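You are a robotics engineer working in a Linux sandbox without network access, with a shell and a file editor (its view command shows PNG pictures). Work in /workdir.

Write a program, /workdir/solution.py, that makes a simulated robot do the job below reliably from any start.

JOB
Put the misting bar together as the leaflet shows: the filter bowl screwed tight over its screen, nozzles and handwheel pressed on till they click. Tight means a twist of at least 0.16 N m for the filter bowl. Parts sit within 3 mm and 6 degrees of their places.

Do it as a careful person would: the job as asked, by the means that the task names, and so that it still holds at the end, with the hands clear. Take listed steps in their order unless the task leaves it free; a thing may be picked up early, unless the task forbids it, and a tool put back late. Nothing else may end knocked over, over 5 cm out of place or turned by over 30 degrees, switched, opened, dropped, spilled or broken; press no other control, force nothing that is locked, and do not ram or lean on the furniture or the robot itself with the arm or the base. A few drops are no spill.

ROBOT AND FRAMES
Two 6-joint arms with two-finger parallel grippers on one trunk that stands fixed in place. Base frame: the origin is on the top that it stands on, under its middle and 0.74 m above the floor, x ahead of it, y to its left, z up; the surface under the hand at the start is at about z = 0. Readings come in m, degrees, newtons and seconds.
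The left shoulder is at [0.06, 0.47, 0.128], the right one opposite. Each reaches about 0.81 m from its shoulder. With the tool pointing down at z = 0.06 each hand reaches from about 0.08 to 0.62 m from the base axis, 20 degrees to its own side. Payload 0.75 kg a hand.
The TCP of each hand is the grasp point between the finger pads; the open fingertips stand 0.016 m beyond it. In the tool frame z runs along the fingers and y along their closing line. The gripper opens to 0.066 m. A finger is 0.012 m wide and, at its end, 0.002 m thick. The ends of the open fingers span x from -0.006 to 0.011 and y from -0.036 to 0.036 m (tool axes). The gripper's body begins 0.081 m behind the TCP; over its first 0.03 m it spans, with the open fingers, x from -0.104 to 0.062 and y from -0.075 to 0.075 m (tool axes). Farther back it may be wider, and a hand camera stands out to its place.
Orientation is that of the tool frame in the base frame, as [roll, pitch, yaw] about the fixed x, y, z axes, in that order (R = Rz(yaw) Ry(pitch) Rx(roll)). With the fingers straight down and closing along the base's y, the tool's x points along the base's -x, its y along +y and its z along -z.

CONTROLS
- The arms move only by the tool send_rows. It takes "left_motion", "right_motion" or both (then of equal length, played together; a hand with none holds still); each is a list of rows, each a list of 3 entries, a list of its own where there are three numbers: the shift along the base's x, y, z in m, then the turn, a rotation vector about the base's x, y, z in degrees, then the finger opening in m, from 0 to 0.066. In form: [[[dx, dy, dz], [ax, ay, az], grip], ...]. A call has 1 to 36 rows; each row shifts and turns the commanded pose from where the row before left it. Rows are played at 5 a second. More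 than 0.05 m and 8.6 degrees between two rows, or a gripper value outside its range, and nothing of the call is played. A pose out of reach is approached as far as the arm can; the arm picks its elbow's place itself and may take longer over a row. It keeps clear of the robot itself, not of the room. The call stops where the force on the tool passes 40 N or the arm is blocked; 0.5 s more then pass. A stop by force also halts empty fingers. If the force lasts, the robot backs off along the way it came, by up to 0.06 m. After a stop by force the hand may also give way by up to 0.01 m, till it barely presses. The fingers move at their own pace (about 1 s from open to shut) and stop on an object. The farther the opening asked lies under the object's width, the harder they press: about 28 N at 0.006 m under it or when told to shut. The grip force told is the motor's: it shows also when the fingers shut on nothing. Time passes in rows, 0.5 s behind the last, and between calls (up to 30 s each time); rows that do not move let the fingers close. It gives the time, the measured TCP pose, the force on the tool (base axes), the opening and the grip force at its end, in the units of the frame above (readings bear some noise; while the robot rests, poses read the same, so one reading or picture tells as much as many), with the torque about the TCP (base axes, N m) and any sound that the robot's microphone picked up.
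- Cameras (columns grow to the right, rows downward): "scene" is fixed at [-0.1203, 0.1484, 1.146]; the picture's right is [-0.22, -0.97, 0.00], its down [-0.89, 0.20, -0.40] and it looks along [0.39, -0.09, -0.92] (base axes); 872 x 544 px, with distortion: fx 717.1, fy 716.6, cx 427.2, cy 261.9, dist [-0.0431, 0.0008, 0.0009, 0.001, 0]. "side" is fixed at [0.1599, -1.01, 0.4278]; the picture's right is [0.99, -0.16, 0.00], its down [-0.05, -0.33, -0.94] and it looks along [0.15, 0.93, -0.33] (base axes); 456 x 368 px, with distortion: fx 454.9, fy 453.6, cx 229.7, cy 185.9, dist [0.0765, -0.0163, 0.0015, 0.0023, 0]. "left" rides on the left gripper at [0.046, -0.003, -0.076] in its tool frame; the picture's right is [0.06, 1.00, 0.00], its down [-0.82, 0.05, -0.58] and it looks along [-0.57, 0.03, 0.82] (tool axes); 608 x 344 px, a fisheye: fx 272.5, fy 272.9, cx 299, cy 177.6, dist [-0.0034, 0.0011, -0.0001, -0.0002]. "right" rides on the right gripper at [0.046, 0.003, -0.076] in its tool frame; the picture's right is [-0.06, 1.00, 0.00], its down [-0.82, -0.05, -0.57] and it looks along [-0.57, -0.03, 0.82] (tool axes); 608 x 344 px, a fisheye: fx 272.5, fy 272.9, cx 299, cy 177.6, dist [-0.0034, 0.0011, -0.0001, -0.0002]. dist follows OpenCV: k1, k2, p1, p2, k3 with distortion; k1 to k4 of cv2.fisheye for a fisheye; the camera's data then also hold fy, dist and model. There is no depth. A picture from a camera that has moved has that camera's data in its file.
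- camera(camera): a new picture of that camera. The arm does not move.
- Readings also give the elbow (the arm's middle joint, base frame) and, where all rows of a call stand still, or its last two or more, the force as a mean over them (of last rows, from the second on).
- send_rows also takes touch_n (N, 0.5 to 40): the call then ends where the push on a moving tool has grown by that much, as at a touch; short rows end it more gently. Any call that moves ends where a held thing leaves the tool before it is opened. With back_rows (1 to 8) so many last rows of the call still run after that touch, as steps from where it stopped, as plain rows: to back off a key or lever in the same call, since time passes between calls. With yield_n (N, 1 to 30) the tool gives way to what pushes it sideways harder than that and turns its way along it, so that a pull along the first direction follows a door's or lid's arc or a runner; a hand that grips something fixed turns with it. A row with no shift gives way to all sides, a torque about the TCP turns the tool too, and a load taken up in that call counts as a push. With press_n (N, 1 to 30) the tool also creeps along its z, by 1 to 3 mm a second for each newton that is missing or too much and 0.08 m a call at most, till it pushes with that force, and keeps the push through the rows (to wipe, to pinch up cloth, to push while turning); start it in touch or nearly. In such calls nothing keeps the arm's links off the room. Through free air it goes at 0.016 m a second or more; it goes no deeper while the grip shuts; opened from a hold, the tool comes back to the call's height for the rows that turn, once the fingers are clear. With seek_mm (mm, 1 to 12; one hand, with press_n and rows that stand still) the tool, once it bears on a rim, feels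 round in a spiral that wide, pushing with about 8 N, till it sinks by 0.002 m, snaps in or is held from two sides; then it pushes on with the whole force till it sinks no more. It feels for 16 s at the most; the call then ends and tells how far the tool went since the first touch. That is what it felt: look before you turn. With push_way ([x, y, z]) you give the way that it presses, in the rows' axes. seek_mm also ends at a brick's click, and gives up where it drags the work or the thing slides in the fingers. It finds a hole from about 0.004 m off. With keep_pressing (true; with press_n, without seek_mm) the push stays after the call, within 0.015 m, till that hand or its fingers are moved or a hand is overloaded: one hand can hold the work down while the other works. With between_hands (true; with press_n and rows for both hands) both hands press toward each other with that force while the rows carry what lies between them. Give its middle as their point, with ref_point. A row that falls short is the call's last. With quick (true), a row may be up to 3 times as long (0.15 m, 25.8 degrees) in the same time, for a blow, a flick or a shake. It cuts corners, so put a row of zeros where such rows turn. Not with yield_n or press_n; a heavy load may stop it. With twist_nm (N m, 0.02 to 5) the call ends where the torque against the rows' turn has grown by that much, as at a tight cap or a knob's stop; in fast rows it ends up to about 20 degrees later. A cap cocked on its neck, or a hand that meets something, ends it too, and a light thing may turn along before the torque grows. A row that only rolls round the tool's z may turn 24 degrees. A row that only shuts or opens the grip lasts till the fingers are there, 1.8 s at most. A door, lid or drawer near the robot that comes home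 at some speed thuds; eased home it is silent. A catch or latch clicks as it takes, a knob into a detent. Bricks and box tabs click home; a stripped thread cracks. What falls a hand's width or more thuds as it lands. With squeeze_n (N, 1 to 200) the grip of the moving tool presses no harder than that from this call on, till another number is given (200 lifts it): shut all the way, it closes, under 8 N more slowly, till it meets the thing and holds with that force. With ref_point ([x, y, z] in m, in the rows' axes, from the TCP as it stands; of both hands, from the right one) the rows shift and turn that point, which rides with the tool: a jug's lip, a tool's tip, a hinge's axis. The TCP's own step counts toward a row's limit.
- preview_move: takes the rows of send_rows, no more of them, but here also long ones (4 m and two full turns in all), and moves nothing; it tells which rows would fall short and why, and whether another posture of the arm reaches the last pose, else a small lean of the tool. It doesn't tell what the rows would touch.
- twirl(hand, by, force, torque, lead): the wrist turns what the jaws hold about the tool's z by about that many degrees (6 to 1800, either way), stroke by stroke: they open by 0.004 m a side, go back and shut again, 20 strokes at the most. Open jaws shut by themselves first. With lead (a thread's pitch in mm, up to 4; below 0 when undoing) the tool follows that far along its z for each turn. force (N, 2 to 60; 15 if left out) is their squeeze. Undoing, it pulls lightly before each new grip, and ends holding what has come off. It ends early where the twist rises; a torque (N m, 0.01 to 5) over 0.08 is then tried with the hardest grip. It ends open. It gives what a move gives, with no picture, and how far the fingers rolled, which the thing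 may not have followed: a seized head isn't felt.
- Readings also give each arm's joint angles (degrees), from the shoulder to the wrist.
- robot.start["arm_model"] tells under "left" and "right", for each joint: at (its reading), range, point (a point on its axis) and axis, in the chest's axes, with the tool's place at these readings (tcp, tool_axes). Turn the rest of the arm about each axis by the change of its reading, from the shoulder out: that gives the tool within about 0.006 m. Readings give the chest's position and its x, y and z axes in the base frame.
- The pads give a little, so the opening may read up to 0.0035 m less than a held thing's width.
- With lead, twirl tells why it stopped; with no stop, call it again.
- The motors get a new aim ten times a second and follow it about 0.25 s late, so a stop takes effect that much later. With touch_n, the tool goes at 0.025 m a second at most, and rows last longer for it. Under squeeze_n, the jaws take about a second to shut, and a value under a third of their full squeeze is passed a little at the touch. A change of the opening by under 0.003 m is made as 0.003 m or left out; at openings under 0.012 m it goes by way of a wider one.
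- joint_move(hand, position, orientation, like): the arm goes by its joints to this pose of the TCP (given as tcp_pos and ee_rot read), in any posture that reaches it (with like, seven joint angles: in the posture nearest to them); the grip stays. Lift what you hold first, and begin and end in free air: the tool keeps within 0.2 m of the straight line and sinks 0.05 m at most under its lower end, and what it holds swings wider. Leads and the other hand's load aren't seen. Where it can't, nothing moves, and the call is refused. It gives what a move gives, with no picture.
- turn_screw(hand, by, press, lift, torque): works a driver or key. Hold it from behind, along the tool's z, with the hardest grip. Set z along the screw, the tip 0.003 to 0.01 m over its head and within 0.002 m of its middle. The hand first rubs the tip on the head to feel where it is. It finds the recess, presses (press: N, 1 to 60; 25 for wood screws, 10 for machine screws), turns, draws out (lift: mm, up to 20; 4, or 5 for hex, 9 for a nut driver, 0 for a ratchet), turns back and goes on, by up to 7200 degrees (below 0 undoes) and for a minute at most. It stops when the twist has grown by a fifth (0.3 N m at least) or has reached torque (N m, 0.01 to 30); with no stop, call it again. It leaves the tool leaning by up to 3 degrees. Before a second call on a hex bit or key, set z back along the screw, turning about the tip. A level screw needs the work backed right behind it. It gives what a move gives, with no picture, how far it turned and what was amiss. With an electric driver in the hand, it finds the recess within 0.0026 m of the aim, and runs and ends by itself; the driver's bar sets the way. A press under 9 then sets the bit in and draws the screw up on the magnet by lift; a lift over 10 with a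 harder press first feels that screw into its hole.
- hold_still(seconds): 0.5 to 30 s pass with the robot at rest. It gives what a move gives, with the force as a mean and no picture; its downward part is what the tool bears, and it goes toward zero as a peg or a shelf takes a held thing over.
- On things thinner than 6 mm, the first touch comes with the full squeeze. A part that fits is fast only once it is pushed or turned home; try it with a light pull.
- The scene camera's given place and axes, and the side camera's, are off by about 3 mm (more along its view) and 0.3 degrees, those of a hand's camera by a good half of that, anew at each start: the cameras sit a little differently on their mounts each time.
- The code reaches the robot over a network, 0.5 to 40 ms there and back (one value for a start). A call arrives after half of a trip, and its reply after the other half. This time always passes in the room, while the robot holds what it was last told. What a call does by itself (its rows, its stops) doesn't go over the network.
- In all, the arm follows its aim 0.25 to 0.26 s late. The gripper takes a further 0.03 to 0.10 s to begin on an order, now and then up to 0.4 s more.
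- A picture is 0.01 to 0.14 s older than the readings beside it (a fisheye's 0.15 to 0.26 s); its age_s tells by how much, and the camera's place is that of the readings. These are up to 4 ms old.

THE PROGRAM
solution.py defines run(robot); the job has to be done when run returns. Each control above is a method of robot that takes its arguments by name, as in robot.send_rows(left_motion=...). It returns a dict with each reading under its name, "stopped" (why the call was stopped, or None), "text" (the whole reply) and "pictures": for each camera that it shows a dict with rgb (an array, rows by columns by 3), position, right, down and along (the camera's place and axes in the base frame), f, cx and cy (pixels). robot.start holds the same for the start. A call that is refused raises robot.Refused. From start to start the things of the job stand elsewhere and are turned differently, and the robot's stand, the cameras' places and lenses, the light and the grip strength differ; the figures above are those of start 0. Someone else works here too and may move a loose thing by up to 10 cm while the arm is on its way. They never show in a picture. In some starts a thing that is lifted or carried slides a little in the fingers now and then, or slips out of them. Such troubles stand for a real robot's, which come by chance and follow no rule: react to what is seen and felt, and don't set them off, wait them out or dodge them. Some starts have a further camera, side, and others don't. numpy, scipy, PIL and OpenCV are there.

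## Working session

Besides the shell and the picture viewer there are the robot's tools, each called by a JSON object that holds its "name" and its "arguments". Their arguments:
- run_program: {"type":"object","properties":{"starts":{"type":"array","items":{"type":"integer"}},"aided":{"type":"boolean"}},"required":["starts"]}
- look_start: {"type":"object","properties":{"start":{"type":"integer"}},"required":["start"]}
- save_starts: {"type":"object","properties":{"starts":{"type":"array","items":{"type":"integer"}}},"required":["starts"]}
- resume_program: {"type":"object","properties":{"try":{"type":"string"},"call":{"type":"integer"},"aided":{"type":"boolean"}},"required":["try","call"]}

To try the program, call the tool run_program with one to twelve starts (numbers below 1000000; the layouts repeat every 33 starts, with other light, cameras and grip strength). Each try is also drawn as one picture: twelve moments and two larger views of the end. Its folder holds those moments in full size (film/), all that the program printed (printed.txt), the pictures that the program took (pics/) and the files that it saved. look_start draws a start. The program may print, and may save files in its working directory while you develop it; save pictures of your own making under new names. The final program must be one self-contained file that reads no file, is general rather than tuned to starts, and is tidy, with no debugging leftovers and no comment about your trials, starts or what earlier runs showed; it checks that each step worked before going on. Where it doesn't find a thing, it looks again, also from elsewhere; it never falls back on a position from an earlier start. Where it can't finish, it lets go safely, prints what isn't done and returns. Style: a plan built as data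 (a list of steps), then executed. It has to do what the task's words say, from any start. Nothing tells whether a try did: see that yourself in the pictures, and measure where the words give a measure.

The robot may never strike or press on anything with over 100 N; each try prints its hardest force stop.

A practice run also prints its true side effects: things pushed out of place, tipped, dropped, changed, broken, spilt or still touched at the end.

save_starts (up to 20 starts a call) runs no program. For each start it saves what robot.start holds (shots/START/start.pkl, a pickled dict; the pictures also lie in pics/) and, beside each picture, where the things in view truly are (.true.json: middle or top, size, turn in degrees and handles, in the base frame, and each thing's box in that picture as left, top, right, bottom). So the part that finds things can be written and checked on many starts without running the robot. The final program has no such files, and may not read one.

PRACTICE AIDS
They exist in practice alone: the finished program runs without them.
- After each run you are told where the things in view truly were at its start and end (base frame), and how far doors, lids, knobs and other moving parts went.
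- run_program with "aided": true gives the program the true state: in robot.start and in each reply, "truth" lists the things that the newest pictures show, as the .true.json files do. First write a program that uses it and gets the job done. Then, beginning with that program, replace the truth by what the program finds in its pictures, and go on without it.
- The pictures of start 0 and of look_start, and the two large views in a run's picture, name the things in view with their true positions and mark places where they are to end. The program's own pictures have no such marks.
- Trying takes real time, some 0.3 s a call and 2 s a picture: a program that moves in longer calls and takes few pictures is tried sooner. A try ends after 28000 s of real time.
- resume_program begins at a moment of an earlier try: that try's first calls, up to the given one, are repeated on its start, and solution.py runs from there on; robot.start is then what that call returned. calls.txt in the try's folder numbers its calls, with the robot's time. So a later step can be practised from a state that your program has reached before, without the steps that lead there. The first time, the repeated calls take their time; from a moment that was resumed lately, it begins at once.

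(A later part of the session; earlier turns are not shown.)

```bash
cd /workdir/dev && wc -l *.py | tail -40 && cat b.sh mk.sh
```

```text
    23 log.py
   259 look.py
    31 m0.py
    72 marks.py
    14 off.py
    25 parts1.py
    59 pipe1.py
    20 pipe2.py
     7 q.py
   220 rig.py
   225 see.py
    22 sh.py
    46 shapes.py
    26 show.py
    10 t3.py
    10 t_c.py
    13 t_held0.py
    18 t_held1.py
     7 t_lay.py
     9 t_leaf.py
    11 t_like.py
    16 t_marks.py
     9 t_noz.py
    10 t_own.py
     7 t_pinch.py
    13 t_pinch2.py
    14 t_plan.py
    23 t_plan2.py
    12 t_post.py
    19 t_ref.py
    19 t_ref2.py
    26 t_ref3.py
    28 t_see.py
    17 t_side.py
     8 t_v.py
    61 tools.py
   161 track.py
    97 world.py
     5 wrap.py
  3355 total
#!/bin/bash
cd /workdir/dev && ./mk.sh core log track shapes kin world rig kinds see marks bench look grasp job ${1:-wrap}
#!/bin/bash
# usage: mk.sh mod1 mod2 ... -> solution.py
cd /workdir/dev
python3 - "$@" <<'PY'
import sys,re
out=[]
for m in sys.argv[1:]:
    s=open(m+'.py').read()
    s=re.sub(r'^from \w+ import \*\n','',s,flags=re.M)
    out.append(s.strip('\n')+'\n')
open('/workdir/solution.py','w').write('\n\n'.join(out))
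PY
python3 -m py_compile /workdir/solution.py
```

```bash
cd /workdir/dev && cat core.py world.py
```

```text
from collections import namedtuple

import cv2
import numpy as np
from scipy.linalg import block_diag
from scipy.sparse.csgraph import dijkstra
from scipy.spatial import ConvexHull
from scipy.spatial.transform import Rotation

MM = 0.001
UP = np.array([0.0, 0.0, 1.0])


def unit(v):
    v = np.asarray(v, float)
    return v / np.maximum(np.linalg.norm(v, axis=-1, keepdims=True), 1e-12)


def turn(w):
    return Rotation.from_rotvec(w).as_matrix()


def rotvec(R):
    return Rotation.from_matrix(R).as_rotvec()


def pose(R=np.eye(3), p=(0, 0, 0)):
    T = np.eye(4)
    T[:3, :3], T[:3, 3] = R, p
    return T


def inv(T):
    return pose(T[:3, :3].T, -T[:3, :3].T @ T[:3, 3])


def apply(T, X):
    return np.asarray(X, float) @ T[:3, :3].T + T[:3, 3]


def nudge(v):
    """The pose that turns by v[:3] and shifts by v[3:]."""
    return pose(turn(v[:3]), v[3:])


def gap(A, B):
    """The six numbers v with A @ nudge(v) = B."""
    D = inv(A) @ B
    return np.r_[rotvec(D[:3, :3]), D[:3, 3]]


class View:
    """A picture with its lens; points are given in the camera's frame."""

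    def __init__(self, pic):
        self.rgb = np.ascontiguousarray(pic["rgb"])
        self.h, self.w = self.rgb.shape[:2]
        self.f = np.array([pic["f"], pic.get("fy", pic["f"])])
        self.c = np.array([pic["cx"], pic["cy"]])
        self.dist = np.r_[pic.get("dist", ()), np.zeros(5)]
        self.fisheye = pic.get("model") == "fisheye"
        axes = np.stack([pic["right"], pic["down"], pic["along"]], 1)
        self.given = pose(Rotation.from_matrix(axes).as_matrix(), pic["position"])
        self.img = self.rgb.astype(np.float32)

    def project(self, X):
        d = self.dist
        x, y, z = X[..., 0], X[..., 1], X[..., 2]
        if self.fisheye:
            r = np.hypot(x, y) + 1e-12
            t = np.arctan2(r, z)
            q = t * t
            s = t * (1 + q * (d[0] + q * (d[1] + q * (d[2] + q * d[3])))) / r
            u, v = x * s, y * s
        else:
            z = np.maximum(z, 1e-3)
            x, y = x / z, y / z
            q = np.minimum(x * x + y * y, 2.0)
            s = 1 + q * (d[0] + q * (d[1] + q * d[4]))
            u = x * s + 2 * d[2] * x * y + d[3] * (q + 2 * x * x)
            v = y * s + d[2] * (q + 2 * y * y) + 2 * d[3] * x * y
        return np.stack([u, v], -1) * self.f + self.c

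    def rays(self, uv):
        want = np.asarray(uv, float)
        aim = (want - self.c) / self.f
        for _ in range(4):
            if self.fisheye:
                t = np.linalg.norm(aim, axis=-1, keepdims=True) + 1e-12
                D = np.concatenate([aim * np.sin(t) / t, np.cos(t)], -1)
            else:
                D = unit(np.concatenate([aim, np.ones_like(aim[..., :1])], -1))
            aim = aim + (want - self.project(D)) / self.f
        return D


def sample(img, uv):
    """Bilinear look-up of an image at pixel places of any shape."""
    flat = uv.reshape(-1, 2).astype(np.float32)
    n = len(flat)
    grid = np.zeros((n // 1024 + 1, 1024, 2), np.float32)
    grid.reshape(-1, 2)[:n] = flat
    out = cv2.remap(img, grid, None, cv2.INTER_LINEAR, borderMode=cv2.BORDER_CONSTANT)
    return out.reshape((-1,) + img.shape[2:])[:n].reshape(uv.shape[:-1] + img.shape[2:])


class Lathe:
    """A solid of revolution about its frame's z. The profile, (radius, height, colour of the next stretch) in mm,
    runs up the outside from the foot."""

    def __init__(self, profile, frame=np.eye(4), creases=None):
        self.r = np.array([p[0] for p in profile]) * MM
        self.z = np.array([p[1] for p in profile]) * MM
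        self.colour = np.array([p[2] for p in profile[:-1]])
        self.frame = frame
        along = unit(np.stack([np.diff(self.r), np.diff(self.z)], 1))
        self.normal = np.stack([along[:, 1], -along[:, 0]], 1)
        self.creases = [i for i in range(len(self.r)) if self.r[i] > 0] if creases is None else creases

    def hit(self, eye, D):
        """Distance, colour and normal where rays from the eye first meet the solid."""
        R = self.frame[:3, :3]
        e, d = (eye - self.frame[:3, 3]) @ R, D @ R
        dist, colour, normal = np.full(len(D), np.inf), np.zeros(len(D), int), np.zeros((len(D), 3))
        mid = np.array([0, 0, (self.z.min() + self.z.max()) / 2]) - e
        near = np.flatnonzero(mid @ mid - (d @ mid) ** 2 < self.r.max() ** 2 + np.ptp(self.z) ** 2 / 4)
        if not len(near):
            return dist, colour, normal
        d = d[near]
        dz = np.diff(self.z)
        dz = np.where(np.abs(dz) < 1e-5, 1e-5, dz)
        k = np.diff(self.r) / dz
        m = self.r[:-1] + k * (e[2] - self.z[:-1])
        a = (d[:, :2] ** 2).sum(1)[:, None] - (k * d[:, 2:]) ** 2
        b = (d[:, :2] @ e[:2])[:, None] - m * k * d[:, 2:]
        root = b * b - a * (e[:2] @ e[:2] - m * m)
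        a = np.where(np.abs(a) < 1e-14, 1e-14, a)
        t = (-b[..., None] + np.sqrt(np.maximum(root, 0))[..., None] * [-1, 1]) / a[..., None]
        part = (e[2] + t * d[:, 2, None, None] - self.z[:-1, None]) / dz[:, None]
        t = np.where((root[..., None] > 0) & (part >= 0) & (part <= 1) & (t > 0), t, np.inf).min(2)
        seg = t.argmin(1)
        dist[near], colour[near] = t.min(1), self.colour[seg]
        radial = unit(e[:2] + d[:, :2] * np.minimum(dist[near], 9)[:, None])
        normal[near] = np.c_[radial * self.normal[seg, :1], self.normal[seg, 1]] @ R.T
        return dist, colour, normal

    def edges(self, eye, step):
        """Points and tangents along the creases and the outline seen from the eye."""
        e = apply(inv(self.frame), eye)
        base, far = np.arctan2(e[1], e[0]), np.hypot(e[0], e[1]) + 1e-9
        P, T = [], []
        for i in self.creases:
            n = max(8, int(2 * np.pi * round(self.r[i], 3) / step))
            a = base + (np.arange(n) + 0.5) * 2 * np.pi / n
            P.append(np.stack([self.r[i] * np.cos(a), self.r[i] * np.sin(a), np.full(n, self.z[i])], 1))
            T.append(np.stack([-np.sin(a), np.cos(a), np.zeros(n)], 1))
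        for i, (nr, nz) in enumerate(self.normal):
            cos = (self.r[i] - nz / nr * (e[2] - self.z[i])) / far if nr > 0.2 else 2
            if abs(cos) < 1:
                n = max(1, int(np.hypot(self.r[i + 1] - self.r[i], self.z[i + 1] - self.z[i]) / step))
                for a in base + np.arccos(cos) * np.array([-1, 1]):
                    ends = np.stack([self.r[i:i + 2] * np.cos(a), self.r[i:i + 2] * np.sin(a), self.z[i:i + 2]], 1)
                    P.append(ends[0] + (np.arange(n)[:, None] + 0.5) / n * (ends[1] - ends[0]))
                    T.append(np.tile(unit(ends[1] - ends[0]), (n, 1)))
        if not P:
            return np.zeros((0, 3)), np.zeros((0, 3))
        return apply(self.frame, np.vstack(P)), np.vstack(T) @ self.frame[:3, :3].T


class Hull:
    """A convex solid round some corners (mm); lines names the pairs of corners that count as edges."""

    def __init__(self, corners, colour, lines=(), frame=np.eye(4)):
        self.corners, self.colour, self.lines = apply(frame, np.array(corners) * MM), colour, lines
        self.planes = ConvexHull(self.corners).equations

    def hit(self, eye, D):
        rate = D @ self.planes[:, :3].T
        t = -(self.planes[:, :3] @ eye + self.planes[:, 3]) / np.where(np.abs(rate) < 1e-12, 1e-12, rate)
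        entries = np.where(rate < -1e-12, t, -np.inf)
        enter, leave = entries.max(1), np.where(rate < -1e-12, np.inf, t).min(1)
        dist = np.where((enter < leave) & (enter > 0), enter, np.inf)
        return dist, np.full(len(D), self.colour), self.planes[entries.argmax(1), :3]

    def edges(self, eye, step):
        P, T = [np.zeros((0, 3))], [np.zeros((0, 3))]
        for a, b in (self.corners[list(line)] for line in self.lines):
            n = max(1, int(np.linalg.norm(b - a) / step / 1.5))
            P.append(a + (np.arange(n)[:, None] + 0.5) / n * (b - a))
            T.append(np.tile(unit(b - a), (n, 1)))
        return np.vstack(P), np.vstack(T)


def block(lo, hi, colour, rim=False, frame=np.eye(4)):
    """A box between two corners (mm); with rim, the rim of its top counts as edges."""
    ring = [(lo[0], lo[1]), (hi[0], lo[1]), (hi[0], hi[1]), (lo[0], hi[1])]
    lines = [(0, 1), (1, 2), (2, 3), (3, 0)] if rim else []
    return Hull([(x, y, z) for z in (hi[2], lo[2]) for x, y in ring], colour, lines, frame)


class Moved:
    """A solid as it is met by rays in another frame, in which its own lies at T."""

    def __init__(self, solid, T):
        self.solid, self.T = solid, T

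    def hit(self, eye, D):
        dist, colour, normal = self.solid.hit(apply(inv(self.T), eye), D @ self.T[:3, :3])
        return dist, colour, normal @ self.T[:3, :3].T


def cast(solids, eye, D):
    """Distance, colour, normal and solid's number at the first hit of each ray."""
    dist, colour = np.full(len(D), np.inf), np.zeros(len(D), int)
    normal, which = np.zeros((len(D), 3)), np.full(len(D), -1)
    for i, solid in enumerate(solids):
        t, c, n = solid.hit(eye, D)
        k = t < dist
        dist[k], colour[k], normal[k], which[k] = t[k], c[k], n[k], i
    return dist, colour, normal, which
from shapes import *
from kin import *


class Prism:
    """An obstacle: a box between two corners (mm) in some frame, grown sideways by a radius."""

    def __init__(self, lo, hi, frame=np.eye(4), radius=0.0):
        lo, hi = np.array(lo) * MM, np.array(hi) * MM
        centre = frame @ pose(p=(lo + hi) / 2)
        self.back, self.half, self.radius = inv(centre), (hi - lo) / 2, radius * MM
        reach = np.abs(centre[:3, :3]) @ (self.half + [self.radius, self.radius, 0])
        self.lo, self.hi = centre[:3, 3] - reach, centre[:3, 3] + reach

    def distance(self, X):
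        x, y, z = (np.abs(apply(self.back, X)) - self.half).T
        flat = np.hypot(np.maximum(x, 0), np.maximum(y, 0)) + np.minimum(np.maximum(x, y), 0) - self.radius
        return np.hypot(np.maximum(flat, 0), np.maximum(z, 0)) + np.minimum(np.maximum(flat, z), 0)


def rod(radius, z0, z1, frame):
    return Prism([0, 0, z0], [0, 0, z1], frame, radius)


def clearance(balls, obstacles, enough=0.03):
    """The least distance of each row of balls (x, y, z, radius) from the obstacles."""
    flat = balls.reshape(-1, 4)
    lo, hi = (flat[:, :3] - flat[:, 3:] - enough).T.copy(), (flat[:, :3] + flat[:, 3:] + enough).T.copy()
    least = np.full(len(flat), enough)
    for thing in obstacles:
        near = np.flatnonzero(((lo < thing.hi[:, None]) & (hi > thing.lo[:, None])).all(0))
        if len(near):
            least[near] = np.minimum(least[near], thing.distance(flat[near, :3]) - flat[near, 3])
    return least.reshape(balls.shape[:-1]).min(-1)


def hand_balls(opening):
    """Balls that cover the gripper, with a margin that grows away from the fingertips."""
    balls = [(x, y, -98, 25) for x in (-14, 10) for y in (-57, -28, 0, 28, 57)]
    balls += [(-86, 0, -112, 38), (-55, 0, -120, 33), (50, 0, -86, 20), (35, 0, -105, 24), (0, 0, -130, 47),
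              (0, 0, -165, 47)]
    for side in (-1, 1):
        balls += [(x, side * (opening / 2 / MM + 13.5), z, 15) for x in (-19, -1, 16) for z in (-44, -60, -76)]
        for z in (16.3, 11, 4, -4, -13, -23, -34):
            k = (16.3 - z) / 51
            balls += [(x, side * (opening / 2 / MM + y), z, 1.5 + 3 * k)
                      for x in np.linspace(-1.8 - 18.3 * k, 8 + 10.1 * k, 3 + (k > 0.5)) for y in (5 * k, 2 + 22 * k)]
    return np.array(balls) * MM


def carried(T, balls):
    """The balls as they lie in each of the frames T."""
    centres = np.einsum("nij,kj->nki", T[:, :3, :3], balls[:, :3]) + T[:, None, :3, 3]
    return np.concatenate([centres, np.broadcast_to(balls[:, 3:], centres.shape[:2] + (1,))], 2)


def arm_balls(chain, Q, tool_balls):
    """Balls that cover the arm in each posture: the upper arm's five first, then forearm and tool."""
    points, axes, T = chain.forward(Q)
    shoulder, elbow, wrist = points[:, 1], points[:, 2], points[:, 4]
    corner = elbow - np.sin(chain.crook) * np.cross(axes[:, 1], elbow - shoulder)
    links = [(shoulder, corner, t, 0.055) for t in (0.4, 0.55, 0.7, 0.85, 1)]
    links += [(elbow, wrist, t, 0.05 if t < 0.8 else 0.06) for t in np.linspace(0, 1, 8)]
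    balls = np.stack([np.c_[a + (b - a) * t, np.full(len(T), r)] for a, b, t, r in links], 1)
    return np.concatenate([balls, carried(T, tool_balls)], 1)


TABLE = Prism([-2000, -2000, -500], [2000, 2000, 0])
FIXTURES = [Prism([-2000, 645, 0], [2000, 900, 2000]), rod(62, 0, 25, at()), rod(32, 0, 1100, at())]


def stand(chain):
    """The foot and the shoulder housing of an arm."""
    foot = pose(p=chain.shoulder * [1, 1, 0])
    return [rod(105, 0, 14, foot), rod(68, 0, 160, foot), Prism([-170, -55, 0], [0, 55, 75], foot)]


def route(start, goal, waypoints, is_free):
    """The shortest chain of postures from start to goal by way of the waypoints whose every leg is free, or None."""
    nodes = np.vstack([start, goal, waypoints])
    cost = np.linalg.norm((nodes[:, None] - nodes) * [1, 1, 0.8, 0.4, 0.5, 0.3], axis=2) + 0.15
    checked = set()
    for _ in range(150):
        before = dijkstra(cost, indices=0, return_predecessors=True)[1]
        if before[1] < 0:
            break
        path = [1]
        while path[0]:
            path.insert(0, before[path[0]])
        for a, b in zip(path, path[1:]):
            if (a, b) not in checked and not is_free(nodes[a], nodes[b]):
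                cost[a, b] = cost[b, a] = np.inf
                break
            checked.add((a, b))
        else:
            return nodes[path]
    return None
```

```bash
cd /workdir/dev && cat see.py kinds.py shapes.py
```

```text
from kinds import *
from log import *

TOP = np.array([[-0.125, -0.55], [0.67, 0.65]])
NEAR = 0.14
HUES = {RED: (2, 16, 0.42, 9), ORANGE: (37, 17, 0.39, 9), BRASS: (67, 14, 0.4, 9), BLUE: (-118, 28, 0.17, 9),
        WOOD: (44, 24, 0.16, 0.39)}


def on_table(X):
    return ((X[..., :2] > TOP[0]) & (X[..., :2] < TOP[1])).all(-1)


def ramp(x, width):
    return np.clip(0.5 + x / width, 0, 1)


def shifted(T, shift):
    return pose(p=shift) @ T


def grow(mask, cells):
    return cv2.dilate(mask.astype(np.uint8), cv2.getStructuringElement(cv2.MORPH_ELLIPSE, (2 * cells + 1,) * 2)) > 0


def pixel_rays(view):
    """Rays through every third pixel, in the camera's frame."""
    if not hasattr(view, "coarse"):
        view.coarse = view.rays(np.stack(np.meshgrid(np.arange(1, view.w + 1, 3), np.arange(1, view.h + 1, 3)), -1))
    return view.coarse


def hide(view, solids=(), T=np.eye(4), balls=np.zeros((0, 4))):
    """Leave out of the picture what lies behind these solids and balls, whose frame is T in the camera's."""
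    rays, eye = pixel_rays(view), inv(T)[:3, 3]
    D, way = rays.reshape(-1, 3) @ T[:3, :3], balls[:, :3] - eye
    hidden = np.isfinite(cast(solids, eye, D)[0])
    hidden |= (D @ way.T > np.sqrt(np.maximum((way ** 2).sum(1) - balls[:, 3] ** 2, 0))).any(1)
    view.free[grow(np.kron(hidden.reshape(rays.shape[:2]), np.ones((3, 3))), 3)[:view.h, :view.w]] = 0
    view.slopes.clear()


def hide_fingers(view, hulls):
    """The same for the fingers, given in the camera's frame, with a narrow margin."""
    for hull in hulls:
        a, b = (hull.corners[i] for i in np.triu_indices(len(hull.corners), 1))
        X = np.vstack([a + (b - a) * t for t in np.linspace(0, 1, 5)])
        outline = cv2.convexHull(view.project(X[X[:, 2] > 0]).round().astype(np.int32))
        cv2.fillConvexPoly(view.free, outline, 0)
        cv2.polylines(view.free, [outline], True, 0, 4)
    view.slopes.clear()


def table_grey(view):
    """The colour in which a camera shows the grey table top."""
    D, eye = pixel_rays(view) @ view.given[:3, :3].T, view.given[:3, 3]
    seen = on_table(eye + D * eye[2] / np.maximum(-D[..., 2:], 1e-6))
    rgb = cv2.resize(view.img, seen.shape[::-1], interpolation=cv2.INTER_AREA)[seen]
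    tints = (rgb + 1) / (rgb.mean(1, keepdims=True) + 1)
    grey = np.median(tints, 0)
    for _ in range(3):
        grey = np.median(tints[np.argsort(np.abs(tints - grey).sum(1))[:len(tints) // 2]], 0)
    return grey


class Chart:
    """A picture, taken from the pose C, laid flat on the table between two corners."""

    def __init__(self, view, C, lo, hi, cell):
        x, y = (np.arange(a, b, cell) for a, b in zip(lo, hi))
        self.X = np.stack(np.meshgrid(x, y, [0.008], indexing="ij"), -1)[:, :, 0]
        self.view, self.eye, self.cell, self.maps = view, C[:3, 3], cell, {}
        self.uv = view.project(apply(inv(C), self.X))
        self.feat, self.known = sample(view.feat, self.uv), sample(view.free, self.uv) > 0.9

    def likeness(self, colour):
        """How much each cell looks like a colour, from 0 to 1. Small things count by how they stand out."""
        if colour not in self.maps:
            light, a, b = np.moveaxis(self.feat, 2, 0)
            strength, square = np.hypot(a, b), np.ones((25, 25), np.uint8)
            if colour == BLACK:
                around = cv2.morphologyEx(light * self.known, cv2.MORPH_CLOSE, square)
                like = ramp(around - light - 0.36, 0.3) * ramp(0.27 - strength, 0.1)
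            elif colour == WHITE:
                like = ramp(light - self.view.white + 0.17, 0.12) * ramp(0.2 - strength, 0.1)
            else:
                hue, spread, least, most = HUES[colour]
                off = np.abs(wrap(np.arctan2(b, a) - np.radians(hue)))
                like = ramp(spread - np.degrees(off), 10) * ramp(np.minimum(strength - least, most - strength), 0.1)
            if colour in (ORANGE, BLUE):
                tint, share = ((a + b) * np.exp(light - self.view.level), 0.36) if colour == ORANGE else (-a - b, 0.55)
                excess = cv2.morphologyEx(tint, cv2.MORPH_TOPHAT, square)
                core = cv2.blur(like * self.known * (excess > 0.25), (3, 3)) > 0.5
                peak = cv2.dilate(excess * core, np.ones((15, 15), np.uint8))
                like = ramp(excess / np.maximum(peak, 0.25) - share, 0.3) * (peak > 0)
            self.maps[colour] = np.float32(like * self.known * (on_table(self.X) | (colour == WHITE)))
        return self.maps[colour]

    def paint(self, solids, T, cells):
        """The colours that solids at the pose T would give to these cells."""
        X = self.X[cells]
        D = unit(X.reshape(-1, 3) - self.eye) @ T[:3, :3]
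        return cast(solids, apply(inv(T), self.eye), D)[1].reshape(X.shape[:-1])

    def match(self, sort, solids, T, slack):
        """Slide a thing across the chart by up to so many cells: how well its colours then agree, and its pose."""
        painted = self.paint(solids, T, np.s_[slack:-slack, slack:-slack])
        total = np.zeros((2 * slack + 1,) * 2)
        for colour in sort.colours:
            inside = painted == colour
            around = grow(inside, 6) & ~np.isin(painted, (CLEAR, MESH))
            hit, near = (cv2.matchTemplate(self.likeness(colour), np.float32(m), cv2.TM_CCORR) for m in (inside, around))
            shown = cv2.matchTemplate(np.float32(self.known), np.float32(inside), cv2.TM_CCORR)
            total += 2 * hit / (0.8 * shown + 0.2 * inside.sum() + near + 1) / len(sort.colours)
        step = (np.array(np.unravel_index(total.argmax(), total.shape)) - slack) * self.cell
        nearer = 1 - apply(T, sort.middle)[2] / self.eye[2]
        return total.max(), pose(p=np.r_[step * nearer, 0]) @ T


def cup_round(sort, T):
    """A riser stands only in a cup."""
    return CUP if sort is RISER and T[2, 2] > 0.9 else []


def promising(trials):
    """The best few of some (score, sort, pose) and the best at each other tilt, unless they score far worse."""
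    trials = sorted(trials, key=lambda trial: -trial[0])
    tilts = [(sort, round(T[2, 2], 2)) for _, sort, T in trials]
    return [trial for i, trial in enumerate(trials) if (i < 4 or tilts[i] not in tilts[:i]) and trial[0] > trials[0][0] - 0.2]


class Finder:
    """Looks for things in a picture taken from the pose C; floor gives the height of what they rest on."""

    def __init__(self, view, C, floor):
        self.view, self.C, self.eye, self.floor = view, C, C[:3, 3], floor

    def find(self, sorts, most, least=0.4, near=None):
        """Up to so many things of these sorts, which share their first colour, as (score, sort, pose), best first."""
        cell = max(1.5 * MM, min(sort.reach for sort in sorts) / 50)
        lo, hi = TOP + [[0], [0.3 * (sorts[0] is LEAFLET)]] if near is None else (near[:2] - NEAR, near[:2] + NEAR)
        chart = Chart(self.view, self.C, lo, hi, cell)
        like, found = chart.likeness(sorts[0].colours[0]), []
        width = 0.06 if sorts[0] in (LEAFLET, BOARD) else 0.005
        for _ in range(2 * most + 2):
            density = cv2.GaussianBlur(like, (0, 0), width / cell)
            peak = np.unravel_index(density.argmax(), like.shape)
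            if density[peak] < 0.1:
                break
            seed = chart.X[peak]
            score, sort, T = self.examine(sorts, seed, cell)
            like = like * (np.linalg.norm(chart.X - seed, axis=2) > 2.5 * width)
            if score > least:
                like = like * ~grow(chart.paint(sort.solids, T, np.s_[:]) != NONE, 3)
                found.append((score, sort, T))
        found.sort(key=lambda f: -f[0])
        middles = [apply(T, sort.middle) for _, sort, T in found]
        return [f for i, f in enumerate(found)
                if all(np.linalg.norm(middles[i] - other) > 0.012 for other in middles[:i])][:most]

    def shows(self, point, near=None):
        """Whether a point is in view, and near enough to another to have been searched."""
        inside = near is None or np.abs(point - near)[:2].max() < NEAR - 0.03
        return inside and sample(self.view.free, self.view.project(apply(inv(self.C), point[None])))[0] > 0.5

    def cloth(self):
        """Rods over whatever large pale thing lies on the table."""
        chart = Chart(self.view, self.C, *TOP, 0.005)
        pale = cv2.blur(chart.likeness(WHITE), (7, 7)) > 0.5
        X = chart.X[::4, ::4][pale[::4, ::4]]
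        X = X + (self.eye - X) * 0.03 / self.eye[2]
        return [rod(12, -30, 20, pose(p=x)) for x in X] if len(X) < 150 else []

    def settled(self, sort, T):
        """The pose moved along the line of sight till the thing rests on the floor."""
        if not isinstance(sort, Kind):
            return T
        sight = apply(T, sort.middle) - self.eye
        for _ in range(2):
            X = apply(T, sort.skin)
            T = shifted(T, sight / sight[2] * ((0.008 if cup_round(sort, T) else self.floor(X)) - X[:, 2]).max())
        return T

    def uneven(self, sort, point):
        """Whether an edge of the floor runs under or beside a part at that point."""
        return np.ptp(self.floor(point + np.array([about_z(a)[:3, 0] for a in range(7)]) * (sort.reach + 0.004))) > 0.002

    def doubt(self, sort, T, shift=0.003, swing=8.0):
        """The covariance of a resting thing's pose: wide where the floor under it is uneven."""
        if not isinstance(sort, Kind):
            return doubt_about(sort.middle, [0.01, 0.01, swing / 2], [2 * shift, 2 * shift, 1e-5])
        uneven, lying = self.uneven(sort, apply(T, sort.middle)), abs(T[2, 2]) < 0.9
        tilt, rise = (9, 0.004) if uneven and not cup_round(sort, T) else (0.5 + 2 * lying, 0.0007)
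        return doubt_about(sort.middle, [tilt, tilt, swing if lying else 0.01], [shift, shift, rise], T[:3, :3].T)

    def follow(self, sort, T, cov, others=None, **how):
        """Fit a thing's edges near a pose: the score and the pose."""
        others = cup_round(sort, T) if others is None else others
        fit = locate(self.view, sort.solids, inv(self.C) @ T, cov, up=T[2, :3], others=others, **how)
        return fit.score, self.C @ fit.T

    def examine(self, sorts, seed, cell):
        """The sort and pose that best explain the colour round a point of the table."""
        sight, trials = (seed - self.eye) / (seed - self.eye)[2], []
        for sort in sorts:
            top = min(max(apply(T, sort.middle)[2] for T in sort.rests) + sort.reach, 0.7 * self.eye[2])
            stretch = np.linalg.norm(sight) / (1 - 0.7 * top / self.eye[2])
            slack = int(min(sort.reach * stretch * 0.9 / cell, 30))
            half = min(sort.reach * stretch, 100 * cell) + (slack + 6) * cell
            chart = Chart(self.view, self.C, seed[:2] - half, seed[:2] + half, cell)

            def match(T):
                score, T = chart.match(sort, sort.solids + cup_round(sort, T), self.settled(sort, T), slack)
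                return score - min(0.4 * (T[2, 2] - sort.rests[0][2, 2]) ** 2, 0.1), sort, T

            rests = sort.rests + (sort.propped if self.uneven(sort, seed) else [])
            rough = [match(shifted(T, (seed + sight * (apply(T, sort.middle)[2] - seed[2])) * [1, 1, 0])) for T in rests]
            trials += [match(T) for _, _, T in promising(rough)]
        results = []
        for colour_score, sort, T in promising(trials):
            T = self.settled(sort, T)
            edge_score, T = self.follow(sort, T, self.doubt(sort, T), tries=1, draws=400)
            results.append(((colour_score + edge_score) / 2, sort, T))
            TRACE.append((sort.name, round(T[2, 2], 1), round(colour_score, 2), round(edge_score, 2)))  #dbg
        return max(results, key=lambda r: r[0])
from world import *


class Sort:
    """A sort of thing that can be looked for: its solids, the colours that tell it, the point that the first of them
    centres on, how far it reaches from there, and the poses that it may rest in with that point over the origin."""

    def __init__(self, name, solids, colours, middle, reach, rests):
        self.name, self.solids, self.colours = name, solids, colours
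        self.middle, self.reach, self.rests, self.propped = np.array(middle) * MM, reach * MM, rests, []


def headings(middle, count, span=2 * np.pi):
    return [about_z(span * k / count) @ at(-middle[0], -middle[1]) for k in range(count)]


BOARD = Sort("parts board", [block([-110, -100, 0], [110, 100, 8], WOOD, rim=True)], [WOOD], [0, 0, 8], 150,
             headings([0, 0], 24, np.pi))
LEAFLET = Sort("leaflet", [Hull([(-99, -211, 3), (-99, 211, 3), (54, 211, 268), (54, -211, 268), (96, 170, 0),
                                 (96, -170, 0)], WHITE, [(0, 1), (1, 2), (2, 3), (3, 0)])], [WHITE], [-22, 0, 135], 270,
               [about_z(a) @ at(22) for a in np.radians(range(-48, 49, 8))])


Grip = namedtuple("Grip", "height width slants depth by_ends", defaults=[11, False])


class Kind(Sort):
    """A sort of part, turned about its z. In mm from its foot: the profile and its creases, rods (radius, from, to)
    that cover it, and its grips. It may rest at the given tilts, most likely at the first, or be propped up at others."""

    def __init__(self, name, colour, profile, creases, bulk, grips, tilts, propped=()):
        self.profile, self.creases, self.bulk, self.grips = profile, creases, bulk, grips
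        body, = solids = self.solids_at(np.eye(4))
        self.length, self.radius = body.z.max(), body.r.max()
        super().__init__(name, solids, [colour], UP * self.length / 2 / MM, np.hypot(self.length / 2, self.radius) / MM, [])
        self.skin = np.vstack([apply(T, np.c_[body.r, 0 * body.r, body.z]) for T in headings([0, 0], 16)])
        self.rests, self.propped = ([T for tilt in some for T in self.resting(tilt)] for some in (tilts, propped))

    def resting(self, tilt):
        """Poses on the table at this tilt, headed all ways."""
        R = turn([0, np.radians(tilt), 0])
        rest = pose(R, [-R[0] @ self.middle, 0, -(self.skin @ R[2]).min()])
        return [T @ rest for T in headings([0, 0], 18 if tilt % 180 else 1)]

    def solids_at(self, T):
        return [Lathe(self.profile, T, self.creases)]

    def rods(self, T):
        return [rod(radius, z0, z1, T) for radius, z0, z1 in self.bulk]

    def balls(self, T):
        balls = [(0, 0, z, radius) for radius, z0, z1 in self.bulk
                 for z in np.linspace(z0 + radius / 2, z1 - radius / 2, 1 + int((z1 - z0) / radius))]
        return carried(T[None], np.array(balls) * MM)[0]


def plain(colour, *points):
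    return [(r, z, colour) for r, z in points]


WHEEL = Kind("handwheel", RED,
             plain(RED, (0, 12), (4.5, 12), (4.5, 0), (10.6, 0), (10.6, 15.3), (19.3, 15.3), (19.3, 24.7), (0, 27)),
             [2, 3, 5, 6], [(11, 0, 16), (20, 15, 27)], [Grip(20.5, 39, (0, 90)), Grip(6, 21, (150, 180))], (0, 180, 60, 90))
SCREEN = Kind("filter screen", BLUE,
              [(8.6, 9, BLUE), (8.6, 0, BLUE), (12.5, 0, BLUE), (12.5, 9, BLUE), (12, 9, MESH), (12, 27.7, BLUE),
               (12.5, 27.7, BLUE), (12.5, 30.7, BLUE), (12, 30.7, MESH), (12, 49.4, BLUE), (12.5, 49.4, BLUE),
               (12.5, 58, BLUE), (8.6, 58, BLUE), (8.6, 49.4, MESH), (8.6, 9, NONE)],
              [1, 2, 3, 6, 7, 10, 11, 12, 13], [(13, 0, 58)], [Grip(53, 25, (0, 110), 13)], (0, 90))
BOWL = Kind("filter bowl", BLUE,
            [(0, 14, CLEAR), (18, 14, BLUE), (18, 0, BLUE), (21.7, 0, BLUE), (21.7, 13.4, BLUE), (20.4, 13.4, CLEAR),
             (20.4, 60.5, CLEAR), (18, 63, CLEAR), (0, 63, NONE)],
            [2, 3, 4, 6], [(22, 0, 63)], [Grip(36, 41, (0, 110)), Grip(6, 43, (150, 180))], (0, 180, 91))
RISER = Kind("riser", BLACK,
             plain(BLACK, (0, 0), (3.5, 0), (5.7, 5), (5.7, 26), (8.3, 26), (8.3, 33), (5.8, 33), (5.8, 78), (4.9, 78),
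                   (4.9, 86), (2.8, 90), (0, 90)),
             [1, 2, 4, 5, 7, 10], [(6, 0, 90), (8.5, 26, 33)], [Grip(45, 11.6, (0, 110))], (0, 93), (85, 100))
NOZZLE = Kind("nozzle", ORANGE,
              plain(ORANGE, (0, 12), (5, 12), (5, 2), (6.4, 0), (9.9, 0), (9.9, 15.1), (2.7, 21.3), (2.7, 26),
                    (6.9, 29.5), (6.9, 30), (0, 30)),
              [3, 4, 5, 9], [(10, 0, 17), (7, 17, 30)], [Grip(8.5, 20, (0, 135)), Grip(15, 30, (90, 90), by_ends=True)],
              (90, 0, 180), (79, 112))
KINDS = (WHEEL, SCREEN, BOWL, RISER, NOZZLE)
CUP = [Lathe(plain(WOOD, (11, 0), (11, 16), (6.5, 16), (6.5, 0)), creases=[])]


class Part:
    """A part and its pose: in the base frame while loose, in the tool's while held, in the pipe's once fitted."""

    def __init__(self, kind, T, score=1.0):
        self.kind, self.T, self.score, self.grip, self.marks = kind, T, score, kind.grips[0], None

    @property
    def middle(self):
        return apply(self.T, self.kind.middle)

    @property
    def upright(self):
        return self.T[2, 2] > 0.9
from track import *


def at(x=0.0, y=0.0, z=0.0):
    return pose(p=np.array([x, y, z]) * MM)


def about_z(angle):
    return pose(turn([0, 0, angle]))


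def fingers(opening, frame=np.eye(4)):
    """The two fingers, each a wedge on a knuckle, in the tool's frame."""
    wedge = [(8, -0.1, 16.3), (-1.8, -0.1, 16.3), (8, 2, 16.3), (-1.8, 2, 16.3),
             (18.1, 24.2, -34.7), (18.1, 4.9, -34.7), (-20.1, 4.9, -34.7), (-20.1, 22.2, -34.7)]
    knuckle = [(x, y, z) for x, z in ((17, -35), (26, -42), (27, -49), (23, -57), (21, -79), (-31, -79), (-20, -35))
               for y in (3, 24)]
    return [Hull([(x, side * (y + opening / 2 / MM), z) for x, y, z in corners], BLACK, lines, frame)
            for side in (-1, 1) for corners, lines in ((wedge, [(0, 1), (2, 4), (1, 6)]), (knuckle, []))]


PAD = np.array([3, 0, 11]) * MM
STEM, HEAD, SOCKETS = -124.2, -62.2, (-0.5, 47.5, 95.5, 143.5)


def pipe_solids():
    """The pipe on its plate; x runs from the hose barb to the end cap."""
    along = pose(turn([0, np.pi / 2, 0]), [0, 0, 29.8 * MM])
    solids = [
        block([-167.7, -44.3, 0], [182.5, 44.3, 8.4], GREY, rim=True),
        Lathe([(0, -181.7, BRASS), (6.8, -181.7, BRASS), (6.8, -151.7, BRASS), (10.6, -151.7, BRASS),
               (10.6, -142.4, WHITE), (12.6, -142.4, WHITE), (12.6, 165.2, WHITE), (16, 165.2, WHITE),
               (16, 179.3, WHITE), (0, 179.3, NONE)], along),
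        Lathe([(15.8, 9.9, BRASS), (15.8, 49.8, BRASS), (8.85, 54.2, BRASS), (8.85, 66, BRASS), (3.7, 66, BRASS),
               (3.7, 73.7, BRASS), (2.1, 80, BRASS), (0, 80, NONE)], at(STEM)),
        Lathe([(22.7, 9.8, BLACK), (22.7, 55.5, BLACK), (17.2, 55.5, BLACK), (17.2, 67.3, BLACK), (13.2, 67.3, BLACK),
               (13.2, 54, BLACK), (0, 54, NONE)], at(HEAD), [0, 1, 3, 4])]
    for x in SOCKETS:
        solids.append(Lathe([(11, 29.8, WHITE), (11, 70.4, WHITE), (7.4, 70.4, WHITE), (5.9, 69.4, HOLE),
                             (5.9, 50, HOLE), (0, 50, NONE)], at(x), [1, 3]))
        solids.append(Lathe([(0, x - 16, WHITE), (15.4, x - 16, WHITE), (15.4, x + 16, WHITE), (0, x + 16, NONE)], along))
    return solids + [block([x - 5.1, side * 10.7, 8.4], [x + 5.1, side * 16.5, 35.1], BLACK, rim=True)
                     for x in (24.3, 120.4) for side in (-1, 1)]


PIPE = pipe_solids()
```

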